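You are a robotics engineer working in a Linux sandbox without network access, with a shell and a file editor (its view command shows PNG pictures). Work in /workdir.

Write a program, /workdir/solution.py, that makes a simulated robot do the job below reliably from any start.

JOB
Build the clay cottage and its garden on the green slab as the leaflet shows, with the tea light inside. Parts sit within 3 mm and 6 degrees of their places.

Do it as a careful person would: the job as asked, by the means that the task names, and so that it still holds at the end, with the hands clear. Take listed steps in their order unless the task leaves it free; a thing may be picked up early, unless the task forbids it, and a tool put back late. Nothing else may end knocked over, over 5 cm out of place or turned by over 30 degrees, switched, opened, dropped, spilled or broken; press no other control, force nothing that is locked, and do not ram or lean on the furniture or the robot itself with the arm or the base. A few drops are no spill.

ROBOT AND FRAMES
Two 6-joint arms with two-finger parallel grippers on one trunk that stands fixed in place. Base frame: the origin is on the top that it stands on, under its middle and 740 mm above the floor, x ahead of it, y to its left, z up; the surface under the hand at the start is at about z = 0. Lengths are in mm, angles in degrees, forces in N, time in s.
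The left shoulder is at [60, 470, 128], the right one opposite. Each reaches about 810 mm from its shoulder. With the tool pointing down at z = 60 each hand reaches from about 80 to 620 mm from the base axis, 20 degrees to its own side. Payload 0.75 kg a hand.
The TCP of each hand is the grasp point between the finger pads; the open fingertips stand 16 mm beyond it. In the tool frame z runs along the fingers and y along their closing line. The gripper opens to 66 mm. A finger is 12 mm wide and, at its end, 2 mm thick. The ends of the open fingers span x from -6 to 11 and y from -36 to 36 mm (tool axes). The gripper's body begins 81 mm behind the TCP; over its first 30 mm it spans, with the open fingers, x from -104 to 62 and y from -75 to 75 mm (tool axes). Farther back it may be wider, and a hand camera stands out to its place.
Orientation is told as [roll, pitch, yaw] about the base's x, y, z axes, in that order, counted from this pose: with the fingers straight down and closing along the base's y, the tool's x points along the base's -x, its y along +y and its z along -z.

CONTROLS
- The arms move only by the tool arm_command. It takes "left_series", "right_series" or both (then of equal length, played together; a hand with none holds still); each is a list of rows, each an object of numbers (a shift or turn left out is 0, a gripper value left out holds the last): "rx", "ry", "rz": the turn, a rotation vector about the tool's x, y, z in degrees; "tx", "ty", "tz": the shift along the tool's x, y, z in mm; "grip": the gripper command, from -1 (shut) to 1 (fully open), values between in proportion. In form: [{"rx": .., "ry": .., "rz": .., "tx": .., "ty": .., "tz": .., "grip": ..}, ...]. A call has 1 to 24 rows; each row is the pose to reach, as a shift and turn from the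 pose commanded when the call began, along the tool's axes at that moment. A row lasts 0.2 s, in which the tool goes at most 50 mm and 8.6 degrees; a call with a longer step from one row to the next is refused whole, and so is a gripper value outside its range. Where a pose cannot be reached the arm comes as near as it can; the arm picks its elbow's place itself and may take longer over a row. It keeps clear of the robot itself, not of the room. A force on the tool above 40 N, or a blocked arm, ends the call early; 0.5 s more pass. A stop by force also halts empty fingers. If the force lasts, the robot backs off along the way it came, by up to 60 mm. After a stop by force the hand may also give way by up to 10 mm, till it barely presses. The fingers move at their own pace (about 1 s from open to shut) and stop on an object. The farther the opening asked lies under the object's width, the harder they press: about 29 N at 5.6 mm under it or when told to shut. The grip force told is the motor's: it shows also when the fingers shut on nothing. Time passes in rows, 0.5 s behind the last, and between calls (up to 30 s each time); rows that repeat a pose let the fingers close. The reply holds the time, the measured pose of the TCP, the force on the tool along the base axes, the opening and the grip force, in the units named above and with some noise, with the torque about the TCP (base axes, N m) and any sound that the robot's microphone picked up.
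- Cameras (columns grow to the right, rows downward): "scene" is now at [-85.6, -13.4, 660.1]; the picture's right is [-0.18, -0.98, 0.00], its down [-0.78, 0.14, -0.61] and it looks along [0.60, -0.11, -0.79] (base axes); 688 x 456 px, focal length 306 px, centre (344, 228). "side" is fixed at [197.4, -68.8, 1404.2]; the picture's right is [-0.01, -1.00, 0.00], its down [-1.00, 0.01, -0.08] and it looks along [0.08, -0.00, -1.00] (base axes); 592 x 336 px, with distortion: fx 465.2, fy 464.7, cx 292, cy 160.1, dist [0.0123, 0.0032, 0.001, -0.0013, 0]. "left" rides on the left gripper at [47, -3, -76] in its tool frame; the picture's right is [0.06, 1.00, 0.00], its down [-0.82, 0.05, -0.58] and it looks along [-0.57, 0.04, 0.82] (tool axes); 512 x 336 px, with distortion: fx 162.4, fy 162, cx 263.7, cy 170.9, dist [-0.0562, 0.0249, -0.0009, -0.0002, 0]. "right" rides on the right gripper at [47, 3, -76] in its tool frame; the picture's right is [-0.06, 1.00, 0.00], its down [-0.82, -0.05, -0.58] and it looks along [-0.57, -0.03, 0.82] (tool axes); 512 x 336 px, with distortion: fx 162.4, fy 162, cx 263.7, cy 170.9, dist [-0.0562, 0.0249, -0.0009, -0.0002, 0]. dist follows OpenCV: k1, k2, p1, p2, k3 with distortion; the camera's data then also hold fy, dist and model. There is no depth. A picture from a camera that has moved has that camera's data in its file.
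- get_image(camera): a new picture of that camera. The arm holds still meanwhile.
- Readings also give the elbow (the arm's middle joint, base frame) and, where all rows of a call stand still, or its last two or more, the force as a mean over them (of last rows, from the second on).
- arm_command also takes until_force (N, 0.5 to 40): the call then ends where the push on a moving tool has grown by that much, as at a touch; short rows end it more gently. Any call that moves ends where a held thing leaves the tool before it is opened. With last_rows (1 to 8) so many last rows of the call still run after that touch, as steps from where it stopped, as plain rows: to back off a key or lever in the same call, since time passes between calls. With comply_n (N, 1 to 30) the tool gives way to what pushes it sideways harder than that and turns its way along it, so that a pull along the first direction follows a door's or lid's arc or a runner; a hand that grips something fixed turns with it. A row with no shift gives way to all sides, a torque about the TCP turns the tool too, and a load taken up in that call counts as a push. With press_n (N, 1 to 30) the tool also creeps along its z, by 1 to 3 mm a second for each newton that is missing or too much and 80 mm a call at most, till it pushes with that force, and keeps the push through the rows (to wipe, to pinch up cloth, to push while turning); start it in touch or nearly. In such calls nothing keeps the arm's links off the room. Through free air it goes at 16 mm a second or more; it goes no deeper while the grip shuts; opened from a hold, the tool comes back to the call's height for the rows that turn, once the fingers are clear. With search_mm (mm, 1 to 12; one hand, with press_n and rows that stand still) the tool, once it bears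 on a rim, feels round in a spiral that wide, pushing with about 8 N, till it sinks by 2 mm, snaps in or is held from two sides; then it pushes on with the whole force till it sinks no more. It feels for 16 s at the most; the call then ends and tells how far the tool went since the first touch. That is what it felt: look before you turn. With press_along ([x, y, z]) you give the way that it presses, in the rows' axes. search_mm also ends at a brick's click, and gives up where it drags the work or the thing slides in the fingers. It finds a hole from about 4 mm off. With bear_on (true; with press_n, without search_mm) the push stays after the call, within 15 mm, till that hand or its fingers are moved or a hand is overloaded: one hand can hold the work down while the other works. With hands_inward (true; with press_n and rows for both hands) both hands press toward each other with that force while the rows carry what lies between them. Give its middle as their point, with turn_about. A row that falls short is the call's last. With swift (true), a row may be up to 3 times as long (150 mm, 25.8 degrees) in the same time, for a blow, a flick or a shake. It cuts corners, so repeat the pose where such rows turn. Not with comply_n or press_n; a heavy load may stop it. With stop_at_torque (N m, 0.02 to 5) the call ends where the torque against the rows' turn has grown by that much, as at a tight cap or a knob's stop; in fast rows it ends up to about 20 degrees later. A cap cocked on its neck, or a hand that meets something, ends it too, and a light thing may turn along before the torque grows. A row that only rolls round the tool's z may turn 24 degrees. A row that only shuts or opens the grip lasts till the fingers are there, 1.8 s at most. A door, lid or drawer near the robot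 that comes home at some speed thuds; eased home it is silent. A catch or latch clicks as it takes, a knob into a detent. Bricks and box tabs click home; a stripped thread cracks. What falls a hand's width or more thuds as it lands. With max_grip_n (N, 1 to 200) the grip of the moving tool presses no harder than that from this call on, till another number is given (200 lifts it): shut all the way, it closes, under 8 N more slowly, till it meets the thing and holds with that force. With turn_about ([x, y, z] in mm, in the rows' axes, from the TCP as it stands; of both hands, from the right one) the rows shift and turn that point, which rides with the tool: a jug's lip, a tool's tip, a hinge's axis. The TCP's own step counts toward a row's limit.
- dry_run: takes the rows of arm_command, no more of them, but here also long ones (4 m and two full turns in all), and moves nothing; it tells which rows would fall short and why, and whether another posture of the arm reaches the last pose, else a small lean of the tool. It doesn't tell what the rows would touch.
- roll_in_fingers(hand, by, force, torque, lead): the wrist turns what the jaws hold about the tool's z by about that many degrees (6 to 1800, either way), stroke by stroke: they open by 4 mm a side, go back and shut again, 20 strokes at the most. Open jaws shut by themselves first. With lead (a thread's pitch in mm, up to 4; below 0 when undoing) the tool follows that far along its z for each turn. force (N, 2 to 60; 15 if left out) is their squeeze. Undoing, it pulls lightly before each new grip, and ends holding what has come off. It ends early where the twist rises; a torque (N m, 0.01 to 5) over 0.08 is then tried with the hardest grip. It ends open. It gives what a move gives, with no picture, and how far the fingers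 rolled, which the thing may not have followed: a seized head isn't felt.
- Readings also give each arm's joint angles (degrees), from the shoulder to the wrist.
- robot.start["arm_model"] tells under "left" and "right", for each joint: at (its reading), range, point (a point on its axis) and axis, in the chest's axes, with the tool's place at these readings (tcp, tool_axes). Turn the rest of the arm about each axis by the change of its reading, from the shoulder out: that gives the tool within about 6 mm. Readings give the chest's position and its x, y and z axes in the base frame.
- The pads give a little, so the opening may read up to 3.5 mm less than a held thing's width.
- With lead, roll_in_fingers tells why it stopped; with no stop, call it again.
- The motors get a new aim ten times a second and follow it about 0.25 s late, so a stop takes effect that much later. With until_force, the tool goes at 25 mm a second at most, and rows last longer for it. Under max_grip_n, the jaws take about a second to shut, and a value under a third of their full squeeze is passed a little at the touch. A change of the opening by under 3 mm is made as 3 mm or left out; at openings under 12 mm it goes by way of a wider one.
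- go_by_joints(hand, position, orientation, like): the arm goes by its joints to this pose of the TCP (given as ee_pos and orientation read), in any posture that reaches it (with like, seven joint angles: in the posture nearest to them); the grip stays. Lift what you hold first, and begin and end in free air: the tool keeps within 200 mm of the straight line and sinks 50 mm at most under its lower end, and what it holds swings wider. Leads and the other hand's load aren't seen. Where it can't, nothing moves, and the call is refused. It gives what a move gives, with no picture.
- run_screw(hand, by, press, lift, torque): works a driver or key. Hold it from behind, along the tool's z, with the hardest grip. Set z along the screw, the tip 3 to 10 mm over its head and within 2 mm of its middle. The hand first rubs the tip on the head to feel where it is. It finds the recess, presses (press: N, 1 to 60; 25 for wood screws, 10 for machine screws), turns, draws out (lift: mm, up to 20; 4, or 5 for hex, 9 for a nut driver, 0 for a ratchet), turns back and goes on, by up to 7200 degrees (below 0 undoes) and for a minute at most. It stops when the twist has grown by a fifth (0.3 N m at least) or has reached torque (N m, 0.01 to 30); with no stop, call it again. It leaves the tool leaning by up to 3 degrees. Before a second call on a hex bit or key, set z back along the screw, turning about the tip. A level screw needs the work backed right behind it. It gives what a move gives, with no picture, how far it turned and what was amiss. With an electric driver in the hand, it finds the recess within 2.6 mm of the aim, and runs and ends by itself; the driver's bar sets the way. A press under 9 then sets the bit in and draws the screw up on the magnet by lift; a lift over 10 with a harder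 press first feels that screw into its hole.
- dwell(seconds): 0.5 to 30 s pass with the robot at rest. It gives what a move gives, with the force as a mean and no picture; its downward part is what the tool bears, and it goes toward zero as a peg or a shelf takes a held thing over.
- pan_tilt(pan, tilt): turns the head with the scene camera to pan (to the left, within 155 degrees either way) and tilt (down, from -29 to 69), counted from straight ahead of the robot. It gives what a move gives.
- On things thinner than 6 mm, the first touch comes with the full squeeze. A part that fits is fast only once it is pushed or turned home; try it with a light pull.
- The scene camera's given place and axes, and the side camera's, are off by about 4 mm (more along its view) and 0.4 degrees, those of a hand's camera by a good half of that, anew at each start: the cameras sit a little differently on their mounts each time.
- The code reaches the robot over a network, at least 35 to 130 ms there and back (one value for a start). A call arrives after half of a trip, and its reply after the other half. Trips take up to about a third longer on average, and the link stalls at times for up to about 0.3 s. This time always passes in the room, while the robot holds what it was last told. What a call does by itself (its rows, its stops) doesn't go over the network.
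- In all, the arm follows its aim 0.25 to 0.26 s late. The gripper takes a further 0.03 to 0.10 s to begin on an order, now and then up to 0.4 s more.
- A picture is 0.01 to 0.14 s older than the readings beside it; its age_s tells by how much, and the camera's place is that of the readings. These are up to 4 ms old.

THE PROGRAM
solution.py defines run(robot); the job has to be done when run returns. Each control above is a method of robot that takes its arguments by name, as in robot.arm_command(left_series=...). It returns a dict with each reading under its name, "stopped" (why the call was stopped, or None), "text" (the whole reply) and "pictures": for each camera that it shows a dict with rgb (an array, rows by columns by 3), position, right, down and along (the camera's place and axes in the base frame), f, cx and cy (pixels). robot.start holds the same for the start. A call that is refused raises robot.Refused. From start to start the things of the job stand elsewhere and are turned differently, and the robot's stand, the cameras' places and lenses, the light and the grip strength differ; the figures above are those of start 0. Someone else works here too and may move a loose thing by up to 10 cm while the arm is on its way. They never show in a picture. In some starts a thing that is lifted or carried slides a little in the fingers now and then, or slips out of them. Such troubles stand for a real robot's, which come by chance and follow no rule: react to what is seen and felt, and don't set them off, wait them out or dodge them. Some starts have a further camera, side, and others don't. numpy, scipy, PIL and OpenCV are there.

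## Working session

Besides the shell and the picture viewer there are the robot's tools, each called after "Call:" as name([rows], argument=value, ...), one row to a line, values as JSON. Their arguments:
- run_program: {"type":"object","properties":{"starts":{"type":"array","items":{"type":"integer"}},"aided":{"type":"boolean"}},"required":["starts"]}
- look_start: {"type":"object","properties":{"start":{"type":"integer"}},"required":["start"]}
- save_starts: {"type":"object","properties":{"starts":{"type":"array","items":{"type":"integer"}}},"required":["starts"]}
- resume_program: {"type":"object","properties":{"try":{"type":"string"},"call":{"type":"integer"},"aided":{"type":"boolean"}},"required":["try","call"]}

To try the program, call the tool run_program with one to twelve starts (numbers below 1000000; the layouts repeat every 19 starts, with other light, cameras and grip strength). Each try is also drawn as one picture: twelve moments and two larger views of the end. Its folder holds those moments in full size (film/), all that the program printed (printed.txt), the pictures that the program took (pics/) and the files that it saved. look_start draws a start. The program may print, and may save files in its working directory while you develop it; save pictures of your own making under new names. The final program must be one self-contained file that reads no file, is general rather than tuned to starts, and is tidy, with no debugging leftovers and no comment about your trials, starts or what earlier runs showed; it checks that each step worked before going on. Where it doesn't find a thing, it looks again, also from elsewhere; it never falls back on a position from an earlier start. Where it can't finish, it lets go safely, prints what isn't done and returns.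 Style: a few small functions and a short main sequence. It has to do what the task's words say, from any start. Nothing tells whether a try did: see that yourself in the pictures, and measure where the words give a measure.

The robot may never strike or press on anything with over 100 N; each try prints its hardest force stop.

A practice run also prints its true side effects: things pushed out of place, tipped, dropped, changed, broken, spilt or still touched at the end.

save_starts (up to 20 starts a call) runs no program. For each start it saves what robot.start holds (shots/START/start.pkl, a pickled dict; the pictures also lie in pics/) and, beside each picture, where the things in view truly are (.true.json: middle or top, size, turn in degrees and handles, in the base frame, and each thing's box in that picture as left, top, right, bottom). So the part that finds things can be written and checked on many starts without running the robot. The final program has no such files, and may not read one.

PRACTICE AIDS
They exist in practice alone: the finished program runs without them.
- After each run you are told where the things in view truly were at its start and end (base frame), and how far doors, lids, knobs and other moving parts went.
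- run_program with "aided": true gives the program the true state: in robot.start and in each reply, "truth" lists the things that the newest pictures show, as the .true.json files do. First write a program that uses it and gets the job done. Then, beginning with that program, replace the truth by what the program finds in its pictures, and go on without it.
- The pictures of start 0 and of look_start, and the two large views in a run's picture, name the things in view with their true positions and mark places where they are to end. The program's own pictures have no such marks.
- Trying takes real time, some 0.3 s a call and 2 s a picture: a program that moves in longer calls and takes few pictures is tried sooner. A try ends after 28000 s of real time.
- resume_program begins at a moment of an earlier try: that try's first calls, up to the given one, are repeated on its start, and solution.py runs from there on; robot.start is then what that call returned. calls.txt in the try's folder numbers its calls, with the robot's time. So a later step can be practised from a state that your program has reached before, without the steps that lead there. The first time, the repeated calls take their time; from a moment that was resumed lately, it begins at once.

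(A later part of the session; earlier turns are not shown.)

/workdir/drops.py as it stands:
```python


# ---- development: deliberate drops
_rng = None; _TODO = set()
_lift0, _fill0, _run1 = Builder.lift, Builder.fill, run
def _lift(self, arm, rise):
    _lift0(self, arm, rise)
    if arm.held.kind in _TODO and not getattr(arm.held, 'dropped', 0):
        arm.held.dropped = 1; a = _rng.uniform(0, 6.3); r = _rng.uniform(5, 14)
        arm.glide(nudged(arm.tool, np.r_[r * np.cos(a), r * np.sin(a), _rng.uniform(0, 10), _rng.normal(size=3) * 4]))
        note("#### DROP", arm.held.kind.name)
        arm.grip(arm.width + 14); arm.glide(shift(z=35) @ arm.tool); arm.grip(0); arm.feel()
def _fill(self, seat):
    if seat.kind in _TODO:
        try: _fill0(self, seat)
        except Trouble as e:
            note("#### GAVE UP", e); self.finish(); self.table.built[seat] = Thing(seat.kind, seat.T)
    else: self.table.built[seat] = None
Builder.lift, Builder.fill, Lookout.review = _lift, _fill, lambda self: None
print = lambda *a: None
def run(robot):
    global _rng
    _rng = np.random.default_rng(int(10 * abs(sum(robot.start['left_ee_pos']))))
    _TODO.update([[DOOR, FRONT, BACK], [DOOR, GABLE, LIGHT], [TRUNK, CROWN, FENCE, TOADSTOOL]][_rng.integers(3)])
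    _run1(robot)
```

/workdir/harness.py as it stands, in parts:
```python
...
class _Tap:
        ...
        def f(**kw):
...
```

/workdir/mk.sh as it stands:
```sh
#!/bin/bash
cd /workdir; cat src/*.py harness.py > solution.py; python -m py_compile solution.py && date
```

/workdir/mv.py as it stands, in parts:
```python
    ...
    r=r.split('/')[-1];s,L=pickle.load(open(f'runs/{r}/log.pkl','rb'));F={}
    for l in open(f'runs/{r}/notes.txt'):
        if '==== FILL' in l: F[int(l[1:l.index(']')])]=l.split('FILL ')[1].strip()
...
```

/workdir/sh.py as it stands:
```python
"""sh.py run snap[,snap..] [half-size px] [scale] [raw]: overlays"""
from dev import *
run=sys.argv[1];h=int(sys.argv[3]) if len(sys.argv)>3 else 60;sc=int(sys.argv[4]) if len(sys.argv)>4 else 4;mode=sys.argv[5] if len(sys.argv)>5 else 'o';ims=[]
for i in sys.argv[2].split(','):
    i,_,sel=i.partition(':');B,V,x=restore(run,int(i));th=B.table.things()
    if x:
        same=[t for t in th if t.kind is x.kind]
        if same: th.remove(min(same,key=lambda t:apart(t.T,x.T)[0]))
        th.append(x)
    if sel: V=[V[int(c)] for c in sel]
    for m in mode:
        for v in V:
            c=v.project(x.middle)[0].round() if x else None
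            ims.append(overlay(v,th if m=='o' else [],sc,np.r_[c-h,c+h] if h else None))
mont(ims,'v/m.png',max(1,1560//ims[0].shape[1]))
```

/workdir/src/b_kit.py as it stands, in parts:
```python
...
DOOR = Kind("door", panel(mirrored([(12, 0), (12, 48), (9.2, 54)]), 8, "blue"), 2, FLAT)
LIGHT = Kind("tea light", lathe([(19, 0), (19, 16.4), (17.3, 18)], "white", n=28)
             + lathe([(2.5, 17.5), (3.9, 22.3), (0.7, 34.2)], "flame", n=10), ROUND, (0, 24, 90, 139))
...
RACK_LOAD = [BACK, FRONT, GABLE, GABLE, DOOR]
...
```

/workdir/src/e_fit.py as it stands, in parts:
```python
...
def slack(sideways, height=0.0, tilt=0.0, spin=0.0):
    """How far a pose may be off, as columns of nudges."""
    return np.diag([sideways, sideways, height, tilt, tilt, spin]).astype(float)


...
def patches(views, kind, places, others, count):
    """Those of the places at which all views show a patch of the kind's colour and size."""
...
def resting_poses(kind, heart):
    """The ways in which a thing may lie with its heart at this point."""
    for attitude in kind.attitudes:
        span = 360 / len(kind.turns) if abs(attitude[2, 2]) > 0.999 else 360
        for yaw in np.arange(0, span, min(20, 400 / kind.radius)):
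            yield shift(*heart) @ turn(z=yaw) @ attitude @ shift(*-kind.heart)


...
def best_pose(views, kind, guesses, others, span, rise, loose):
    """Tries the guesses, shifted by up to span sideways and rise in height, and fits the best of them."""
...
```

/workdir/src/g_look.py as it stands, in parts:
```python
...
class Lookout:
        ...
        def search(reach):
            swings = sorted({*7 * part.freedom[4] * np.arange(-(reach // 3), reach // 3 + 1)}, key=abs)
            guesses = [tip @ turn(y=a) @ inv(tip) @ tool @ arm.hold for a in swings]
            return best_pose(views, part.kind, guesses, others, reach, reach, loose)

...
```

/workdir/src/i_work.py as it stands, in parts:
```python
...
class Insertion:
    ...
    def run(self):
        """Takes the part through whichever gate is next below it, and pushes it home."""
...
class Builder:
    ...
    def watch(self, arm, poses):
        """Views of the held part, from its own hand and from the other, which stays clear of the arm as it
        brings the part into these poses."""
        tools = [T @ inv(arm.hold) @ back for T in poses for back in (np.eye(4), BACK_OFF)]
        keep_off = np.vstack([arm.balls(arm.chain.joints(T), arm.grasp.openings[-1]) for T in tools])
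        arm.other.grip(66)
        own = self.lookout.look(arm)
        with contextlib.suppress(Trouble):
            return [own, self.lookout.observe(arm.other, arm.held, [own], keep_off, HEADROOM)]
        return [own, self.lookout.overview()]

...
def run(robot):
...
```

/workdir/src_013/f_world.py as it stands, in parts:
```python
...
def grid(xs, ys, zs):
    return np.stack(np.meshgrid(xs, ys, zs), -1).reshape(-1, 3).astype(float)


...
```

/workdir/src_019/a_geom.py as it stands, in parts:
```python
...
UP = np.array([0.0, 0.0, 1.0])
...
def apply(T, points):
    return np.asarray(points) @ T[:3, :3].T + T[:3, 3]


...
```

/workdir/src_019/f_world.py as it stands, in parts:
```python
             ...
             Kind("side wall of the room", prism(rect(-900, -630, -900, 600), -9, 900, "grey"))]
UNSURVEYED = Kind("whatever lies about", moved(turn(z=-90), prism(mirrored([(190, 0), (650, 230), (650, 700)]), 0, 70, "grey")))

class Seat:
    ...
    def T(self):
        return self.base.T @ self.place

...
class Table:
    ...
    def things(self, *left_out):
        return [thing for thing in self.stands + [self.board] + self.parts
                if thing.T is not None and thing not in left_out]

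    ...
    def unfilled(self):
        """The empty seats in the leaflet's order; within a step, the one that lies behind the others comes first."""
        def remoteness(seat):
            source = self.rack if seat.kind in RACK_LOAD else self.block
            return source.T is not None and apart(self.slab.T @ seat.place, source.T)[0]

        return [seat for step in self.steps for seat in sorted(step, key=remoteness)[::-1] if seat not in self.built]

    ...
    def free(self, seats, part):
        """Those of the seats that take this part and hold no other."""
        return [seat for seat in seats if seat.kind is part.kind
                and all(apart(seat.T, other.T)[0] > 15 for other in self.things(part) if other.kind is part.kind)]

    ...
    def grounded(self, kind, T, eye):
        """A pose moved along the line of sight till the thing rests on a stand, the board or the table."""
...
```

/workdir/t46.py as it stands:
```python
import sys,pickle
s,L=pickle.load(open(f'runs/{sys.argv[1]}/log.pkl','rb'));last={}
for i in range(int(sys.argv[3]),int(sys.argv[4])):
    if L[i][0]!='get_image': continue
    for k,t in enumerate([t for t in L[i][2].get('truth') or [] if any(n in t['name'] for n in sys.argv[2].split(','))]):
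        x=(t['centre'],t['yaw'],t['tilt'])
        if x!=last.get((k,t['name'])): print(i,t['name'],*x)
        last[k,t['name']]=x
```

```bash
cd /workdir && sed -i 's/\[own\], keep_off, HEADROOM)/[own], keep_off)/' src/i_work.py && sed -i 's/^LIGHT = Kind/DOOR.attitudes.append(turn(y=90))\nLIGHT = Kind/' src/b_kit.py && sed -i 's/^UNSURVEYED =/FEET = np.array([(0, 0, 0, 70), (60, -470, 0, 100), (60, 470, 0, 100)])\nUNSURVEYED =/' src/f_world.py && python rep.py <<'E'
<<<< src/f_world.py
    def spot(self, view, part):
...
            finds[-1].evidence *= 1.3
====
    def sightings(self, view, part):
        """What looks most like a part all over the table in a view from above."""
        kind, others, eye = part.kind, self.things(part), view.T[:3, 3]
        ground = grid(range(-560, 550, 2), range(-400, 250, 2), -9)
        ground = apply(self.board.T, ground[(ground[:, 1] < 180) | (ground[:, 0] > 240)])
        ground = ground[(ground[:, 0] > 0) & (cdist(ground, FEET[:, :3]) > FEET[:, 3]).all(1)]
        places = ground + (eye - ground) * (9 + 0.7 * kind.heart[2]) / eye[2]
        finds = [best_pose([view], kind, [self.grounded(kind, T, eye) for T in resting_poses(kind, heart)],
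                           others, 3 + kind.radius / 6, 0, slack(3, spin=8))
                 for heart in patches([view], kind, places, others, 5)]
        return [find for find in finds if (cdist([find.middle], FEET[:, :3]) > FEET[:, 3]).all()]

    def spot(self, view, part):
        """Looks for a part in the seats that take it and all over the table, and tells whether it is there."""
        kind, finds = part.kind, []
        for seat in self.free(self.stores + self.rests + self.unfilled()[:1], part):
            finds.append(best_pose([view], kind, [seat.T], self.things(part), 3, 0, slack(1.5, spin=1)))
            finds[-1].evidence *= 1.3
        if kind not in RACK_LOAD or all(find.merit < 0.55 for find in finds):
            finds += self.sightings(view, part)
>>>>
E
./mk.sh && (timeout 570 ./par.sh mock.py 8 4 2>&1 | tail -12)
```

```text
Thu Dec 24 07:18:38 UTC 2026
The cottage and its garden are built.
8 [759] real 223.60 cpu 222.44 rss 280 arm_command (412 23) go_by_joints (30 0.2) pan_tilt (1 0) get_image (247 21.1) dwell (69 0) unfilled: [] hits 3
The cottage and its garden are built.
4 [873] real 277.43 cpu 275.62 rss 289 arm_command (475 27.5) go_by_joints (36 0.2) pan_tilt (1 0) get_image (283 26.1) dwell (78 0) unfilled: [] hits 1
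```

```bash
cd /workdir && tail -12 mock.py | cut -c1-250; grep -h -B2 "MOCK HIT" mock/{8,4}*/notes.txt 2>/dev/null | cut -c1-150 || ls mock
```

```text
                P=[apply(M,np.vstack([np.linspace(a,b,int(np.linalg.norm(b-a)/10)+1,endpoint=False) for a,b in zip(l,np.roll(l,-1,0))]) if np.ptp(l,axis=0).max()>15 else l) for l in loops]
                P=[(v.pixels(l[l[:,2]>15])+.5)*k-.5 for l in P if (l[:,2]>15).sum()>2]
                if not P: continue
                lo=np.maximum(P[0].min(0).astype(int)-1,0);hi=np.minimum(P[0].max(0).astype(int)+2,(w,h))
                if (hi<=lo).any(): continue
                m=np.zeros((hi-lo)[::-1]*3,np.uint8);cv2.fillPoly(m,[(((l-lo)*3+1)*16).round().astype(np.int32) for l in P],1,8,4);sl=np.s_[lo[1]:hi[1],lo[0]:hi[0]]
                z=d/np.minimum(R[sl]@nl.astype(np.float32),-1e-6);ok=(m[1::3,1::3]>0)&(z<Z[sl]);Z[sl][ok]=z[ok];im[sl][ok]=np.array(RGB[c])*(.72+.3*(t.T[:3,:3]@n)@[-.35,.25,.9])
        im=cv2.GaussianBlur(cv2.resize(im,None,fx=1/k,fy=1/k,interpolation=cv2.INTER_AREA),(0,0),.6)
        return (im+s.rng.normal(size=im.shape)*1.5).clip(0,255).astype(np.uint8)
if __name__=='__main__':
    n=int(sys.argv[1]);os.makedirs(f'/workdir/mock/{n}',exist_ok=True);os.chdir(f'/workdir/mock/{n}');m=Mock(n);run(m)
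    print(n,_TXT[-1],'unfilled:',[seat.kind.name for seat in m.seats()[:14] if not any(t.kind is seat.kind and apart(t.T,seat.T)[0]<2 for t in m.th)],'hits',sum('MOCK HIT' in l for l in _TXT))
[374] route right 15 (0 0 53) seat
[380] recheck (0.02 0.18 0.24 -0.04 -0.03 -0.02) 0.70 #62
[382] MOCK HIT right roof -1.65
[382] MOCK HIT right roof -1.65
--
[406] gauge slip (-0.03 0 -0.16 0 -0.01 0) merit 0.71 off (-0.04 -0.54 0.23 0.13 0.08 0.02) corr (0.01 0.03 0.01 0 -0.04 -0.02) doubt (0.04 0.04 0.07 
[406] at (0.03 -0.66 0.31)
[407] MOCK HIT right roof -3.47
--
[384] gauge slip (-0.02 -0.03 0.13 0 -0.03 0) merit 0.70 off (-0.1 -0.31 0.72 0.06 -0.14 -0.05) corr (-0.15 -0.05 0.21 0.03 -0.02 0.03) doubt (0.04 0.
[384] at (-0.22 -0.36 0.83)
[385] MOCK HIT right roof -3.68
```

```bash
cd /workdir && ./mk.sh && cat drops.py >> solution.py && python -m py_compile solution.py
```

```text
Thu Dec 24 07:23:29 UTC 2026
```

Call:
run_program(starts=[100,101,102,103,105,106,107,108], aided=true)

```text
start 100: the program ran to its end; ended at 1643 s after 519 calls; force stops 0; side effects: none; picture: runs/020_start100/film.png
truly, at the start (base frame, mm): green clay garden slab middle [311.0, -50.0, 19.0], turned -90.0 degrees; battery tea light middle [70.0, -131.0, 17.0], turned 130.0 degrees; cottage back wall middle [426.0, 180.0, 46.0], turned -90.0 degrees; cottage doorway wall middle [371.0, 180.0, 46.0], turned -90.0 degrees; blue clay door middle [206.0, 180.0, 42.0], turned -90.0 degrees; cottage gable wall middle [316.0, 180.0, 57.0], turned -90.0 degrees; cottage gable wall middle [261.0, 180.0, 57.0], turned -90.0 degrees; red clay roof middle [406.0, -260.0, 41.0], turned -90.0 degrees; square clay chimney middle [471.0, -388.0, 25.0], turned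 56.0 degrees; clay tree trunk middle [396.0, -435.0, 44.0], turned -90.0 degrees; clay tree crown middle [291.0, -250.0, 30.0], turned -90.0 degrees; white clay fence middle [331.0, -405.0, 36.0], turned -90.0 degrees; red clay toadstool middle [148.0, -244.0, 18.0], turned -2.0 degrees; red clay toadstool middle [215.0, -212.0, 27.0], turned 65.0 degrees; red clay toadstool middle [147.0, -342.0, 18.0], turned -105.0 degrees; slab rack middle [321.0, 180.0, 18.0], turned -90.0 degrees
truly, at the end (base frame, mm): green clay garden slab middle [311.0, -50.0, 19.0], turned -90.0 degrees; battery tea light middle [70.0, -131.0, 17.0], turned 130.0 degrees; cottage back wall middle [397.0, 185.0, 46.0], turned -90.0 degrees; cottage doorway wall middle [367.0, 180.0, 46.0], turned -90.0 degrees; blue clay door middle [297.0, -6.0, 40.0], turned 90.0 degrees; cottage gable wall middle [316.0, 180.0, 57.0], turned -90.0 degrees; cottage gable wall middle [261.0, 180.0, 57.0], turned -90.0 degrees; red clay roof middle [406.0, -260.0, 41.0], turned -90.0 degrees; square clay chimney middle [471.0, -388.0, 25.0], turned 56.0 degrees; clay tree trunk middle [396.0, -435.0, 44.0], turned -90.0 degrees; clay tree crown middle [291.0, -250.0, 30.0], turned -90.0 degrees; white clay fence middle [331.0, -405.0, 36.0], turned -90.0 degrees; red clay toadstool middle [148.0, -244.0, 18.0], turned -2.0 degrees; red clay toadstool middle [215.0, -212.0, 27.0], turned 65.0 degrees; red clay toadstool middle [147.0, -342.0, 18.0], turned -105.0 degrees; garden pieces block middle [311.0, -405.0, 18.0], turned -90.0 degrees

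start 101: the program ran to its end; ended at 965 s after 498 calls; force stops 0; side effects: none; picture: runs/020_start101/film.png
truly, at the start (base frame, mm): green clay garden slab middle [380.0, 26.0, 19.0], turned 94.0 degrees; battery tea light middle [309.0, -139.0, 26.0], turned 74.0 degrees; cottage back wall middle [476.0, 230.0, 46.0], turned -90.0 degrees; cottage doorway wall middle [421.0, 230.0, 46.0], turned -90.0 degrees; blue clay door middle [256.0, 230.0, 42.0], turned -90.0 degrees; cottage gable wall middle [366.0, 230.0, 57.0], turned -90.0 degrees; cottage gable wall middle [311.0, 230.0, 57.0], turned -90.0 degrees; red clay roof middle [456.0, -210.0, 41.0], turned -90.0 degrees; square clay chimney middle [429.0, -452.0, 16.0], turned 76.0 degrees; clay tree trunk middle [446.0, -385.0, 44.0], turned -90.0 degrees; clay tree crown middle [341.0, -200.0, 30.0], turned -90.0 degrees; white clay fence middle [381.0, -355.0, 36.0], turned -90.0 degrees; red clay toadstool middle [177.0, -119.0, 18.0], turned 1.0 degrees; red clay toadstool middle [192.0, -400.0, 18.0], turned 78.0 degrees; red clay toadstool middle [174.0, -178.0, 18.0], turned -164.0 degrees; slab rack middle [371.0, 230.0, 18.0], turned -90.0 degrees
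truly, at the end (base frame, mm): green clay garden slab middle [380.0, 26.0, 19.0], turned 94.0 degrees; battery tea light middle [309.0, -139.0, 26.0], turned 74.0 degrees; cottage back wall middle [476.0, 230.0, 46.0], turned -90.0 degrees; cottage doorway wall middle [421.0, 230.0, 46.0], turned -90.0 degrees; blue clay door middle [256.0, 230.0, 42.0], turned -90.0 degrees; cottage gable wall middle [366.0, 230.0, 57.0], turned -90.0 degrees; cottage gable wall middle [311.0, 230.0, 57.0], turned -90.0 degrees; red clay roof middle [456.0, -210.0, 41.0], turned -90.0 degrees; square clay chimney middle [429.0, -452.0, 16.0], turned 76.0 degrees; clay tree trunk middle [340.0, 102.0, 46.0], turned 62.0 degrees; clay tree crown middle [340.0, 102.0, 84.0], turned -123.0 degrees; white clay fence middle [434.0, 89.0, 38.0], turned -86.0 degrees; red clay toadstool middle [392.0, 115.0, 35.0], turned -70.0 degrees; red clay toadstool middle [441.0, -57.0, 35.0], turned 20.0 degrees; red clay toadstool middle [448.0, 28.0, 35.0], turned 130.0 degrees; garden pieces block middle [360.0, -355.0, 18.0], turned -90.0 degrees

start 102: the program ran to its end; ended at 1002 s after 504 calls; force stops 0; side effects: none; picture: runs/020_start102/film.png
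truly, at the start (base frame, mm): green clay garden slab middle [409.0, 14.0, 19.0], turned -101.0 degrees; battery tea light middle [230.0, 9.0, 26.0], turned 70.0 degrees; cottage back wall middle [476.0, 230.0, 46.0], turned -90.0 degrees; cottage doorway wall middle [421.0, 230.0, 46.0], turned -90.0 degrees; blue clay door middle [256.0, 230.0, 42.0], turned -90.0 degrees; cottage gable wall middle [366.0, 230.0, 57.0], turned -90.0 degrees; cottage gable wall middle [311.0, 230.0, 57.0], turned -90.0 degrees; red clay roof middle [456.0, -210.0, 41.0], turned -90.0 degrees; square clay chimney middle [530.0, -367.0, 25.0], turned 5.0 degrees; clay tree trunk middle [446.0, -385.0, 44.0], turned -90.0 degrees; clay tree crown middle [341.0, -200.0, 30.0], turned -90.0 degrees; white clay fence middle [381.0, -355.0, 36.0], turned -90.0 degrees; red clay toadstool middle [186.0, -163.0, 18.0], turned -47.0 degrees; red clay toadstool middle [164.0, -317.0, 18.0], turned 109.0 degrees; red clay toadstool middle [326.0, -355.0, 33.0], turned -90.0 degrees; slab rack middle [371.0, 230.0, 18.0], turned -90.0 degrees
truly, at the end (base frame, mm): green clay garden slab middle [409.0, 14.0, 19.0], turned -101.0 degrees; battery tea light middle [230.0, 9.0, 26.0], turned 70.0 degrees; cottage back wall middle [476.0, 230.0, 46.0], turned -90.0 degrees; cottage doorway wall middle [421.0, 230.0, 46.0], turned -90.0 degrees; blue clay door middle [256.0, 230.0, 42.0], turned -90.0 degrees; cottage gable wall middle [366.0, 230.0, 57.0], turned -90.0 degrees; cottage gable wall middle [311.0, 230.0, 57.0], turned -90.0 degrees; red clay roof middle [456.0, -210.0, 41.0], turned -90.0 degrees; square clay chimney middle [530.0, -367.0, 25.0], turned 5.0 degrees; clay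 tree trunk middle [428.0, -69.0, 46.0], turned 46.0 degrees; clay tree crown middle [428.0, -69.0, 84.0], turned -131.0 degrees; white clay fence middle [341.0, -31.0, 38.0], turned -101.0 degrees; red clay toadstool middle [372.0, 111.0, 35.0], turned -145.0 degrees; red clay toadstool middle [375.0, -69.0, 35.0], turned 62.0 degrees; red clay toadstool middle [344.0, 30.0, 35.0], turned 123.0 degrees; garden pieces block middle [360.0, -355.0, 18.0], turned -90.0 degrees

start 103: the program ran to its end; ended at 1095 s after 537 calls; force stops 0; side effects: none; picture: runs/020_start103/film.png
truly, at the start (base frame, mm): green clay garden slab middle [418.0, -24.0, 19.0], turned 90.0 degrees; battery tea light middle [268.0, 108.0, 26.0], turned -77.0 degrees; cottage back wall middle [476.0, 230.0, 46.0], turned -90.0 degrees; cottage doorway wall middle [421.0, 230.0, 46.0], turned -90.0 degrees; blue clay door middle [256.0, 230.0, 42.0], turned -90.0 degrees; cottage gable wall middle [366.0, 230.0, 57.0], turned -90.0 degrees; cottage gable wall middle [311.0, 230.0, 57.0], turned -90.0 degrees; red clay roof middle [456.0, -210.0, 41.0], turned -90.0 degrees; square clay chimney middle [510.0, -297.0, 25.0], turned -58.0 degrees; clay tree trunk middle [446.0, -385.0, 44.0], turned -90.0 degrees; clay tree crown middle [341.0, -200.0, 30.0], turned -90.0 degrees; white clay fence middle [381.0, -355.0, 36.0], turned -90.0 degrees; red clay toadstool middle [186.0, -142.0, 18.0], turned -93.0 degrees; red clay toadstool middle [263.0, -229.0, 27.0], turned -71.0 degrees; red clay toadstool middle [186.0, -206.0, 18.0], turned -66.0 degrees; cottage ware board middle [371.0, 0.0, 5.0], turned -90.0 degrees
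truly, at the end (base frame, mm): green clay garden slab middle [417.0, -24.0, 19.0], turned 90.0 degrees; battery tea light middle [268.0, 108.0, 26.0], turned -77.0 degrees; cottage back wall middle [476.0, 230.0, 46.0], turned -90.0 degrees; cottage doorway wall middle [421.0, 230.0, 46.0], turned -90.0 degrees; blue clay door middle [256.0, 230.0, 42.0], turned -90.0 degrees; cottage gable wall middle [366.0, 230.0, 57.0], turned -90.0 degrees; cottage gable wall middle [311.0, 230.0, 57.0], turned -90.0 degrees; red clay roof middle [456.0, -210.0, 41.0], turned -90.0 degrees; square clay chimney middle [510.0, -297.0, 25.0], turned -58.0 degrees; clay tree trunk middle [383.0, 54.0, 46.0], turned 26.0 degrees; clay tree crown middle [383.0, 55.0, 84.0], turned -115.0 degrees; white clay fence middle [476.0, 33.0, 38.0], turned 90.0 degrees; red clay toadstool middle [471.0, -113.0, 35.0], turned -104.0 degrees; red clay toadstool middle [436.0, 63.0, 35.0], turned -140.0 degrees; red clay toadstool middle [485.0, -28.0, 35.0], turned 127.0 degrees; garden pieces block middle [361.0, -355.0, 18.0], turned -90.0 degrees

start 105: the program ran to its end; ended at 1105 s after 548 calls; force stops 0; side effects: none; picture: runs/020_start105/film.png
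truly, at the start (base frame, mm): green clay garden slab middle [354.0, 18.0, 19.0], turned -77.0 degrees; battery tea light middle [208.0, -103.0, 26.0], turned 163.0 degrees; cottage back wall middle [476.0, 230.0, 46.0], turned -90.0 degrees; cottage doorway wall middle [421.0, 230.0, 46.0], turned -90.0 degrees; blue clay door middle [256.0, 230.0, 42.0], turned -90.0 degrees; cottage gable wall middle [366.0, 230.0, 57.0], turned -90.0 degrees; cottage gable wall middle [311.0, 230.0, 57.0], turned -90.0 degrees; red clay roof middle [456.0, -210.0, 41.0], turned -90.0 degrees; square clay chimney middle [511.0, -394.0, 25.0], turned 139.0 degrees; clay tree trunk middle [446.0, -385.0, 44.0], turned -90.0 degrees; clay tree crown middle [341.0, -200.0, 30.0], turned -90.0 degrees; white clay fence middle [381.0, -355.0, 36.0], turned -90.0 degrees; red clay toadstool middle [253.0, -157.0, 27.0], turned 25.0 degrees; red clay toadstool middle [188.0, -393.0, 9.0], turned 97.0 degrees; red clay toadstool middle [195.0, -234.0, 18.0], turned 11.0 degrees; slab rack middle [371.0, 230.0, 18.0], turned -90.0 degrees
truly, at the end (base frame, mm): green clay garden slab middle [354.0, 18.0, 19.0], turned -77.0 degrees; battery tea light middle [208.0, -103.0, 26.0], turned 163.0 degrees; cottage back wall middle [476.0, 230.0, 46.0], turned -90.0 degrees; cottage doorway wall middle [421.0, 230.0, 46.0], turned -90.0 degrees; blue clay door middle [256.0, 230.0, 42.0], turned -90.0 degrees; cottage gable wall middle [366.0, 230.0, 57.0], turned -90.0 degrees; cottage gable wall middle [311.0, 230.0, 57.0], turned -90.0 degrees; red clay roof middle [456.0, -210.0, 41.0], turned -90.0 degrees; square clay chimney middle [511.0, -394.0, 25.0], turned 139.0 degrees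; clay tree trunk middle [405.0, -50.0, 46.0], turned 73.0 degrees; clay tree crown middle [405.0, -50.0, 84.0], turned -106.0 degrees; white clay fence middle [310.0, -51.0, 38.0], turned -77.0 degrees; red clay toadstool middle [281.0, 91.0, 35.0], turned 2.0 degrees; red clay toadstool middle [356.0, -72.0, 35.0], turned -62.0 degrees; red clay toadstool middle [288.0, 7.0, 35.0], turned 50.0 degrees; garden pieces block middle [361.0, -355.0, 18.0], turned -90.0 degrees

start 106: the program ran to its end; ended at 736 s after 378 calls; force stops 0; side effects: none; picture: runs/020_start106/film.png
truly, at the start (base frame, mm): green clay garden slab middle [361.0, 0.0, 19.0], turned -90.0 degrees; battery tea light middle [266.0, -207.0, 26.0], turned 136.0 degrees; cottage back wall middle [476.0, 230.0, 46.0], turned -90.0 degrees; cottage doorway wall middle [421.0, 230.0, 46.0], turned -90.0 degrees; blue clay door middle [256.0, 230.0, 42.0], turned -90.0 degrees; cottage gable wall middle [366.0, 230.0, 57.0], turned -90.0 degrees; cottage gable wall middle [311.0, 230.0, 57.0], turned -90.0 degrees; red clay roof middle [456.0, -210.0, 41.0], turned -90.0 degrees; square clay chimney middle [509.0, -430.0, 25.0], turned 105.0 degrees; clay tree trunk middle [446.0, -385.0, 44.0], turned -90.0 degrees; clay tree crown middle [341.0, -200.0, 30.0], turned -90.0 degrees; white clay fence middle [381.0, -355.0, 36.0], turned -90.0 degrees; red clay toadstool middle [285.0, -142.0, 27.0], turned -40.0 degrees; red clay toadstool middle [181.0, -177.0, 18.0], turned 109.0 degrees; red clay toadstool middle [178.0, -397.0, 18.0], turned -38.0 degrees; slab rack middle [371.0, 230.0, 18.0], turned -90.0 degrees
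truly, at the end (base frame, mm): green clay garden slab middle [361.0, 0.0, 19.0], turned -90.0 degrees; battery tea light middle [379.0, 30.0, 40.0], turned -29.0 degrees; cottage back wall middle [476.0, 230.0, 46.0], turned -90.0 degrees; cottage doorway wall middle [421.0, 230.0, 46.0], turned -90.0 degrees; blue clay door middle [347.0, 44.0, 40.0], turned -90.0 degrees; cottage gable wall middle [379.0, 72.0, 71.0], turned 0.0 degrees; cottage gable wall middle [379.0, -12.0, 71.0], turned 0.0 degrees; red clay roof middle [456.0, -210.0, 41.0], turned -90.0 degrees; square clay chimney middle [509.0, -430.0, 25.0], turned 105.0 degrees; clay tree trunk middle [446.0, -385.0, 44.0], turned -90.0 degrees; clay tree crown middle [341.0, -200.0, 30.0], turned -90.0 degrees; white clay fence middle [381.0, -355.0, 36.0], turned -90.0 degrees; red clay toadstool middle [285.0, -142.0, 27.0], turned -40.0 degrees; red clay toadstool middle [181.0, -177.0, 18.0], turned 109.0 degrees; red clay toadstool middle [178.0, -397.0, 18.0], turned -38.0 degrees; garden pieces block middle [361.0, -355.0, 18.0], turned -90.0 degrees

start 107: the program ran to its end; ended at 1004 s after 376 calls; force stops 0; side effects: none; picture: runs/020_start107/film.png
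truly, at the start (base frame, mm): green clay garden slab middle [401.0, -31.0, 19.0], turned -173.0 degrees; battery tea light middle [172.0, 4.0, 17.0], turned -134.0 degrees; cottage back wall middle [476.0, 180.0, 46.0], turned -90.0 degrees; cottage doorway wall middle [421.0, 180.0, 46.0], turned -90.0 degrees; blue clay door middle [256.0, 180.0, 42.0], turned -90.0 degrees; cottage gable wall middle [366.0, 180.0, 57.0], turned -90.0 degrees; cottage gable wall middle [311.0, 180.0, 57.0], turned -90.0 degrees; red clay roof middle [467.0, -223.0, 41.0], turned -103.0 degrees; square clay chimney middle [417.0, -513.0, 16.0], turned 26.0 degrees; clay tree trunk middle [446.0, -435.0, 44.0], turned -90.0 degrees; clay tree crown middle [341.0, -250.0, 30.0], turned -90.0 degrees; white clay fence middle [381.0, -405.0, 36.0], turned -90.0 degrees; red clay toadstool middle [230.0, -105.0, 27.0], turned 69.0 degrees; red clay toadstool middle [229.0, -315.0, 27.0], turned -143.0 degrees; red clay toadstool middle [188.0, -347.0, 18.0], turned 4.0 degrees; slab rack middle [371.0, 180.0, 18.0], turned -90.0 degrees
truly, at the end (base frame, mm): green clay garden slab middle [401.0, -31.0, 19.0], turned -173.0 degrees; battery tea light middle [172.0, 4.0, 17.0], turned -134.0 degrees; cottage back wall middle [458.0, 183.0, 31.0], turned -89.0 degrees; cottage doorway wall middle [429.0, -13.0, 49.0], turned -173.0 degrees; blue clay door middle [442.0, -11.0, 40.0], turned -172.0 degrees; cottage gable wall middle [366.0, 180.0, 57.0], turned -90.0 degrees; cottage gable wall middle [311.0, 180.0, 57.0], turned -90.0 degrees; red clay roof middle [467.0, -223.0, 41.0], turned -103.0 degrees; square clay chimney middle [417.0, -513.0, 16.0], turned 26.0 degrees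; clay tree trunk middle [446.0, -435.0, 44.0], turned -90.0 degrees; clay tree crown middle [341.0, -250.0, 30.0], turned -90.0 degrees; white clay fence middle [381.0, -405.0, 36.0], turned -90.0 degrees; red clay toadstool middle [230.0, -105.0, 27.0], turned 69.0 degrees; red clay toadstool middle [229.0, -315.0, 27.0], turned -143.0 degrees; red clay toadstool middle [188.0, -347.0, 18.0], turned 4.0 degrees; garden pieces block middle [361.0, -405.0, 18.0], turned -90.0 degrees

start 108: the program ran to its end; ended at 701 s after 364 calls; force stops 0; side effects: none; picture: runs/020_start108/film.png
truly, at the start (base frame, mm): green clay garden slab middle [368.0, 18.0, 19.0], turned -75.0 degrees; battery tea light middle [220.0, -26.0, 26.0], turned 33.0 degrees; cottage back wall middle [476.0, 230.0, 46.0], turned -90.0 degrees; cottage doorway wall middle [421.0, 230.0, 46.0], turned -90.0 degrees; blue clay door middle [256.0, 230.0, 42.0], turned -90.0 degrees; cottage gable wall middle [366.0, 230.0, 57.0], turned -90.0 degrees; cottage gable wall middle [311.0, 230.0, 57.0], turned -90.0 degrees; red clay roof middle [456.0, -210.0, 41.0], turned -90.0 degrees; square clay chimney middle [522.0, -337.0, 25.0], turned 60.0 degrees; clay tree trunk middle [446.0, -385.0, 44.0], turned -90.0 degrees; clay tree crown middle [341.0, -200.0, 30.0], turned -90.0 degrees; white clay fence middle [381.0, -355.0, 36.0], turned -90.0 degrees; red clay toadstool middle [175.0, -220.0, 18.0], turned 58.0 degrees; red clay toadstool middle [261.0, -225.0, 27.0], turned -104.0 degrees; red clay toadstool middle [193.0, -137.0, 18.0], turned -161.0 degrees; slab rack middle [371.0, 230.0, 18.0], turned -90.0 degrees
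truly, at the end (base frame, mm): green clay garden slab middle [368.0, 18.0, 19.0], turned -75.0 degrees; battery tea light middle [378.0, 52.0, 40.0], turned 53.0 degrees; cottage back wall middle [476.0, 230.0, 46.0], turned -90.0 degrees; cottage doorway wall middle [421.0, 230.0, 46.0], turned -90.0 degrees; blue clay door middle [343.0, 57.0, 40.0], turned -75.0 degrees; cottage gable wall middle [388.0, 10.0, 71.0], turned 15.0 degrees; cottage gable wall middle [367.0, 93.0, 71.0], turned 15.0 degrees; red clay roof middle [456.0, -210.0, 41.0], turned -90.0 degrees; square clay chimney middle [522.0, -337.0, 25.0], turned 60.0 degrees; clay tree trunk middle [446.0, -385.0, 44.0], turned -90.0 degrees; clay tree crown middle [341.0, -200.0, 30.0], turned -90.0 degrees; white clay fence middle [381.0, -355.0, 36.0], turned -90.0 degrees; red clay toadstool middle [175.0, -220.0, 18.0], turned 58.0 degrees; red clay toadstool middle [261.0, -225.0, 27.0], turned -104.0 degrees; red clay toadstool middle [193.0, -137.0, 18.0], turned -161.0 degrees; garden pieces block middle [361.0, -355.0, 18.0], turned -90.0 degrees
```

```bash
cd /workdir && cat > dr.py <<'E'
"""dr.py run..: what came of the deliberate drops"""
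import sys,re
for r in sys.argv[1:]:
    r=r.split('/')[-1];o='';on=False
    for l in open(f'runs/{r}/notes.txt'):
        if '#### DROP' in l: o+='\n'+r[9:]+' '+l.strip().replace('#### DROP ','')+':';on=True
        if not on: continue
        if '] locate' in l: m=re.search(r'\) (\S+) (\S+) from.*(#\d+)',l);o+=' L%d/%s%s'%(float(m[1]),m[2],m[3])
        if '] route' in l: o+=' '+re.sub(r'\[\d+\]| \(.*?\)| seat| route','',l.strip()).replace('right ','r').replace('left ','l').strip()
        if 'TROUBLE' in l: o+=' !'+l.split('TROUBLE')[1].strip()[-18:].replace(' ','_')
        if 'inspect' in l: o+=' IN';on=False
        if 'GAVE UP' in l: o+=' GAVE UP';on=False
    print(o.strip())
E
python dr.py runs/020_* | cut -c1-400
```

```text
100 [98] door: !t_in_the_left_hand L89/0.65#7 l90 > r15 IN
100 [187] back wall: !t_in_the_left_hand L2/0.22#21 !_where_it_was_seen L88/0.36#23 !_where_it_was_seen L8/0.37#25 !_where_it_was_seen L53/0.38#27 !_where_it_was_seen L3/0.33#29 !_where_it_was_seen L59/0.58#31 !_wall_to_its_place L65/0.45#33 !_where_it_was_seen L3/0.30#35 !_where_it_was_seen L44/0.28#37 !_where_it_was_seen GAVE UP
101 [96] trunk: !_in_the_right_hand L0/0.55#7 r40 IN
101 [165] crown: !_in_the_right_hand L0/0.67#18 r40 IN
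101 [233] fence: !_in_the_right_hand L0/0.61#29 r50 IN
101 [304] toadstool: !t_in_the_left_hand L2/0.71#40 l30 IN
101 [379] toadstool: !_in_the_right_hand L1/0.71#51 r40 IN
101 [447] toadstool: !_in_the_right_hand L1/0.77#62 r40 IN
102 [94] trunk: !_in_the_right_hand L0/0.61#7 r30 IN
102 [164] crown: !_in_the_right_hand L0/0.62#18 r30 IN
102 [232] fence: !_in_the_right_hand L0/0.63#29 r30 IN
102 [299] toadstool: !_in_the_right_hand L1/0.66#40 r40 IN
102 [368] toadstool: !_in_the_right_hand L3/0.73#51 r40
102 [393] toadstool: !_in_the_right_hand L1/0.76#54 r-15 IN
103 [95] trunk: !_in_the_right_hand L0/0.63#7 r15 IN
103 [165] crown: !_in_the_right_hand L0/0.65#18 r40 IN
103 [234] fence: !_in_the_right_hand L92/0.60#29 r-90 > l30 IN
103 [334] toadstool: !t_in_the_left_hand L1/0.69#42 l50
103 [361] toadstool: !t_in_the_left_hand L179/0.72#45 r180 > l0 IN
103 [446] toadstool: !_in_the_right_hand L97/0.62#58 r60 IN
105 [93] trunk: !_in_the_right_hand L0/0.59#7 r30 IN
105 [186] crown: !_in_the_right_hand L0/0.65#21 r40 IN
105 [256] fence: !_in_the_right_hand L0/0.59#32 r0 IN
105 [321] toadstool: !_in_the_right_hand L179/0.84#43 r160 > l0 IN
105 [410] toadstool: !_in_the_right_hand L70/0.79#56 r30 IN
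105 [480] toadstool: !_in_the_right_hand L70/0.75#67 r-90 > l-15 IN
106 [96] tea light: !_in_the_right_hand L0/0.61#7 r-15 IN
106 [168] door: !t_in_the_left_hand L0/0.60#18 l30 IN
106 [237] gable: !t_in_the_left_hand L0/0.76#30 l40
106 [261] gable: !t_in_the_left_hand L89/0.75#33 l-90 > r15 IN
107 [95] door: !e_end_of_its_reach L0/0.68#7 r30 IN
107 [173] back wall: !e_end_of_its_reach L95/0.45#19 !_wall_to_its_place L71/0.44#21 !_wall_to_its_place L85/0.31#23 !_where_it_was_seen L89/0.40#25 !_wall_to_its_place L66/0.26#27 !_where_it_was_seen L90/0.45#29 !_where_it_was_seen L88/0.24#31 !_where_it_was_seen L94/0.46#33 !_wall_to_its_place L95/0.27#35 !_where_it_was_seen GAVE UP
107 [306] doorway wall: !t_in_the_left_hand L89/0.44#40 l90 > r15 IN
108 [95] tea light: !t_in_the_left_hand L0/0.65#7 l15 IN
108 [162] door: !t_in_the_left_hand L0/0.66#17 l30 IN
108 [235] gable: !t_in_the_left_hand L0/0.68#29 l40 IN
108 [313] gable: !t_in_the_left_hand L0/0.72#42 l0 IN
```

```bash
cd /workdir && python t46.py 020_start100 "back wall,doorway" 186 215; python t46.py 020_start107 "back wall" 173 200;  python sh.py 020_start100 31 75 2 or; cp v/m.png v/m1.png; python sh.py 020_start107 19,29 75 2 or; python - <<'E'
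import cv2,numpy as np
a,b=cv2.imread('/workdir/v/m1.png'),cv2.imread('/workdir/v/m.png');w=max(a.shape[1],b.shape[1]);f=lambda a:np.pad(a,((0,0),(0,w-a.shape[1]),(0,0)));cv2.imwrite('/workdir/v/m.png',np.vstack([f(a),f(b)]))
E
grep "spot\|locate\|GAVE" runs/020_start100/notes.txt | sed -n '17,75p' | cut -c1-130 | grep -v "None None"
```

```text
195 cottage back wall [419.0, 184.0, 58.0] -93.0 0
195 cottage doorway wall [371.0, 180.0, 46.0] -90.0 0
180 cottage back wall [458.0, 183.0, 31.0] -89.0 90
[116] locate door (227.6 179.1 31) 89.85 0.65 from (227.3 179.2 31) #7
[178] locate back wall (425 178.6 46.2) 0.13 0.73 from (425.5 178.7 46) #18
[196] spot back wall (428.4 186.6 46) 0.00 0.67 (62.1 -55.7) #20
[203] locate back wall (420.2 183.9 45.4) 2.14 0.22 from (428.4 186.6 46) #21
[216] spot back wall (474.2 -144.1 36.7) 35.00 0.63 (8.4 -23.8 90.9 18.7 71.4 25 16.8)
[222] locate back wall (512.6 -140 85.6) 88.35 0.36 from (474.2 -144.1 36.7) #23
[234] spot back wall (474.3 -191.3 36.7) 35.00 0.60 (8.6 -22.4 14.4 71.4 21 19.9 63.9)
[240] locate back wall (501.7 -211.3 -17.5) 8.81 0.37 from (474.3 -191.3 36.7) #25
[252] spot back wall (474.7 37.6 36.7) 35.00 0.49 (8.3 -23.3 26 99.6 79.9 12.7 30.3)
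[258] locate back wall (505.9 42.6 3.4) 53.99 0.38 from (474.7 37.6 36.7) #27
[272] spot back wall (474 -78.3 36.7) 35.00 0.49 (7.5 -23.5 29.2 78.7 0 0 17.5)
[279] locate back wall (497.4 -59.4 36.4) 3.40 0.33 from (474 -78.3 36.7) #29
[291] spot back wall (240.3 133.5 43.7) 65.00 0.67 (5.5 -23.5 0 0 15.8 28.3 21.2)
[298] locate back wall (204.2 156.3 7.1) 59.35 0.58 from (240.3 133.5 43.7) #31
[310] locate back wall (237.4 175.9 -8.8) 65.00 0.45 from (204.2 156.3 7.1) #33
[323] spot back wall (474.4 -33.5 36.7) 35.00 0.47 (8.1 -24.2 21.5 76.9 0 0 14.8)
[330] locate back wall (497.6 -50.8 35.7) 3.29 0.30 from (474.4 -33.5 36.7) #35
[342] spot back wall (490.3 113.9 16.7) 65.00 0.49 (0 -50.2 -7.5 0 0 10.4 0)
[349] locate back wall (526 119.5 7.8) 44.06 0.28 from (490.3 113.9 16.7) #37
[349] #### GAVE UP the back wall could not be put in its place
[354] spot back wall (242.1 -377.4 43.7) 65.00 0.45 (-43.7 -11.3 3.6 11.3 -5.7 12.8) #38
[361] locate doorway wall (374.6 182.4 47.1) 10.45 0.30 from (370.1 179.2 46) #39
[365] spot doorway wall (377.6 195.9 54.7) 35.00 0.49 (30.5 -60.1 -6.5 24.2 -7.3 15.4 7) #40
[371] locate doorway wall (381.2 162.2 38.2) 36.90 0.28 from (377.6 195.9 54.7) #41
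[375] spot doorway wall (207.7 164.9 31) 90.00 0.42 (28.9 -58.2 0 24.2 -7.8 16.6 6.5) #42
[382] locate doorway wall (196.5 156.4 11.1) 33.96 0.28 from (207.7 164.9 31) #43
[394] spot doorway wall (474.1 -133.2 36.7) 35.00 0.63 (0 -59.8 35.6 88 0 0 8.8)
[400] locate doorway wall (498 -137.8 84.4) 89.72 0.27 from (474.1 -133.2 36.7) #45
[412] spot doorway wall (474.7 -188.2 36.7) 35.00 0.63 (0 -59.6 30 89.1 77.3 32.8 22.4)
[418] locate doorway wall (498.7 -206.8 3.7) 8.39 0.27 from (474.7 -188.2 36.7) #47
[430] spot doorway wall (474.1 30 36.7) 35.00 0.47 (0 -60 19.6 78.4 71.3 21.3 22.8)
[436] locate doorway wall (466.1 37.2 43.1) 33.77 0.27 from (474.1 30 36.7) #49
[450] spot doorway wall (473.5 -78.1 36.7) 35.00 0.47 (0 -58.1 22.3 74.5 67.4 7.4 26.6)
[457] locate doorway wall (498.8 -108.2 8.4) 4.28 0.28 from (473.5 -78.1 36.7) #51
[469] spot doorway wall (473.8 -39.3 36.7) 35.00 0.46 (0 -61.5 20.6 75 71 0 0)
[476] locate doorway wall (497.3 -45.5 35.6) 3.49 0.26 from (473.8 -39.3 36.7) #53
[488] spot doorway wall (475.2 84.9 36.7) 35.00 0.44 (0 -59.1 27.4 88.7 77.7 15.6 31.9)
[495] locate doorway wall (478.5 86.7 34.1) 25.00 0.19 from (475.2 84.9 36.7) #55
[509] spot doorway wall (496.1 119.4 16.7) 65.00 0.54 (0 -41.6 0 0 15.9 -11.4 0)
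[515] locate doorway wall (515.1 101.1 42.4) 42.04 0.36 from (496.1 119.4 16.7) #57
[515] #### GAVE UP the doorway wall could not be put in its place
```

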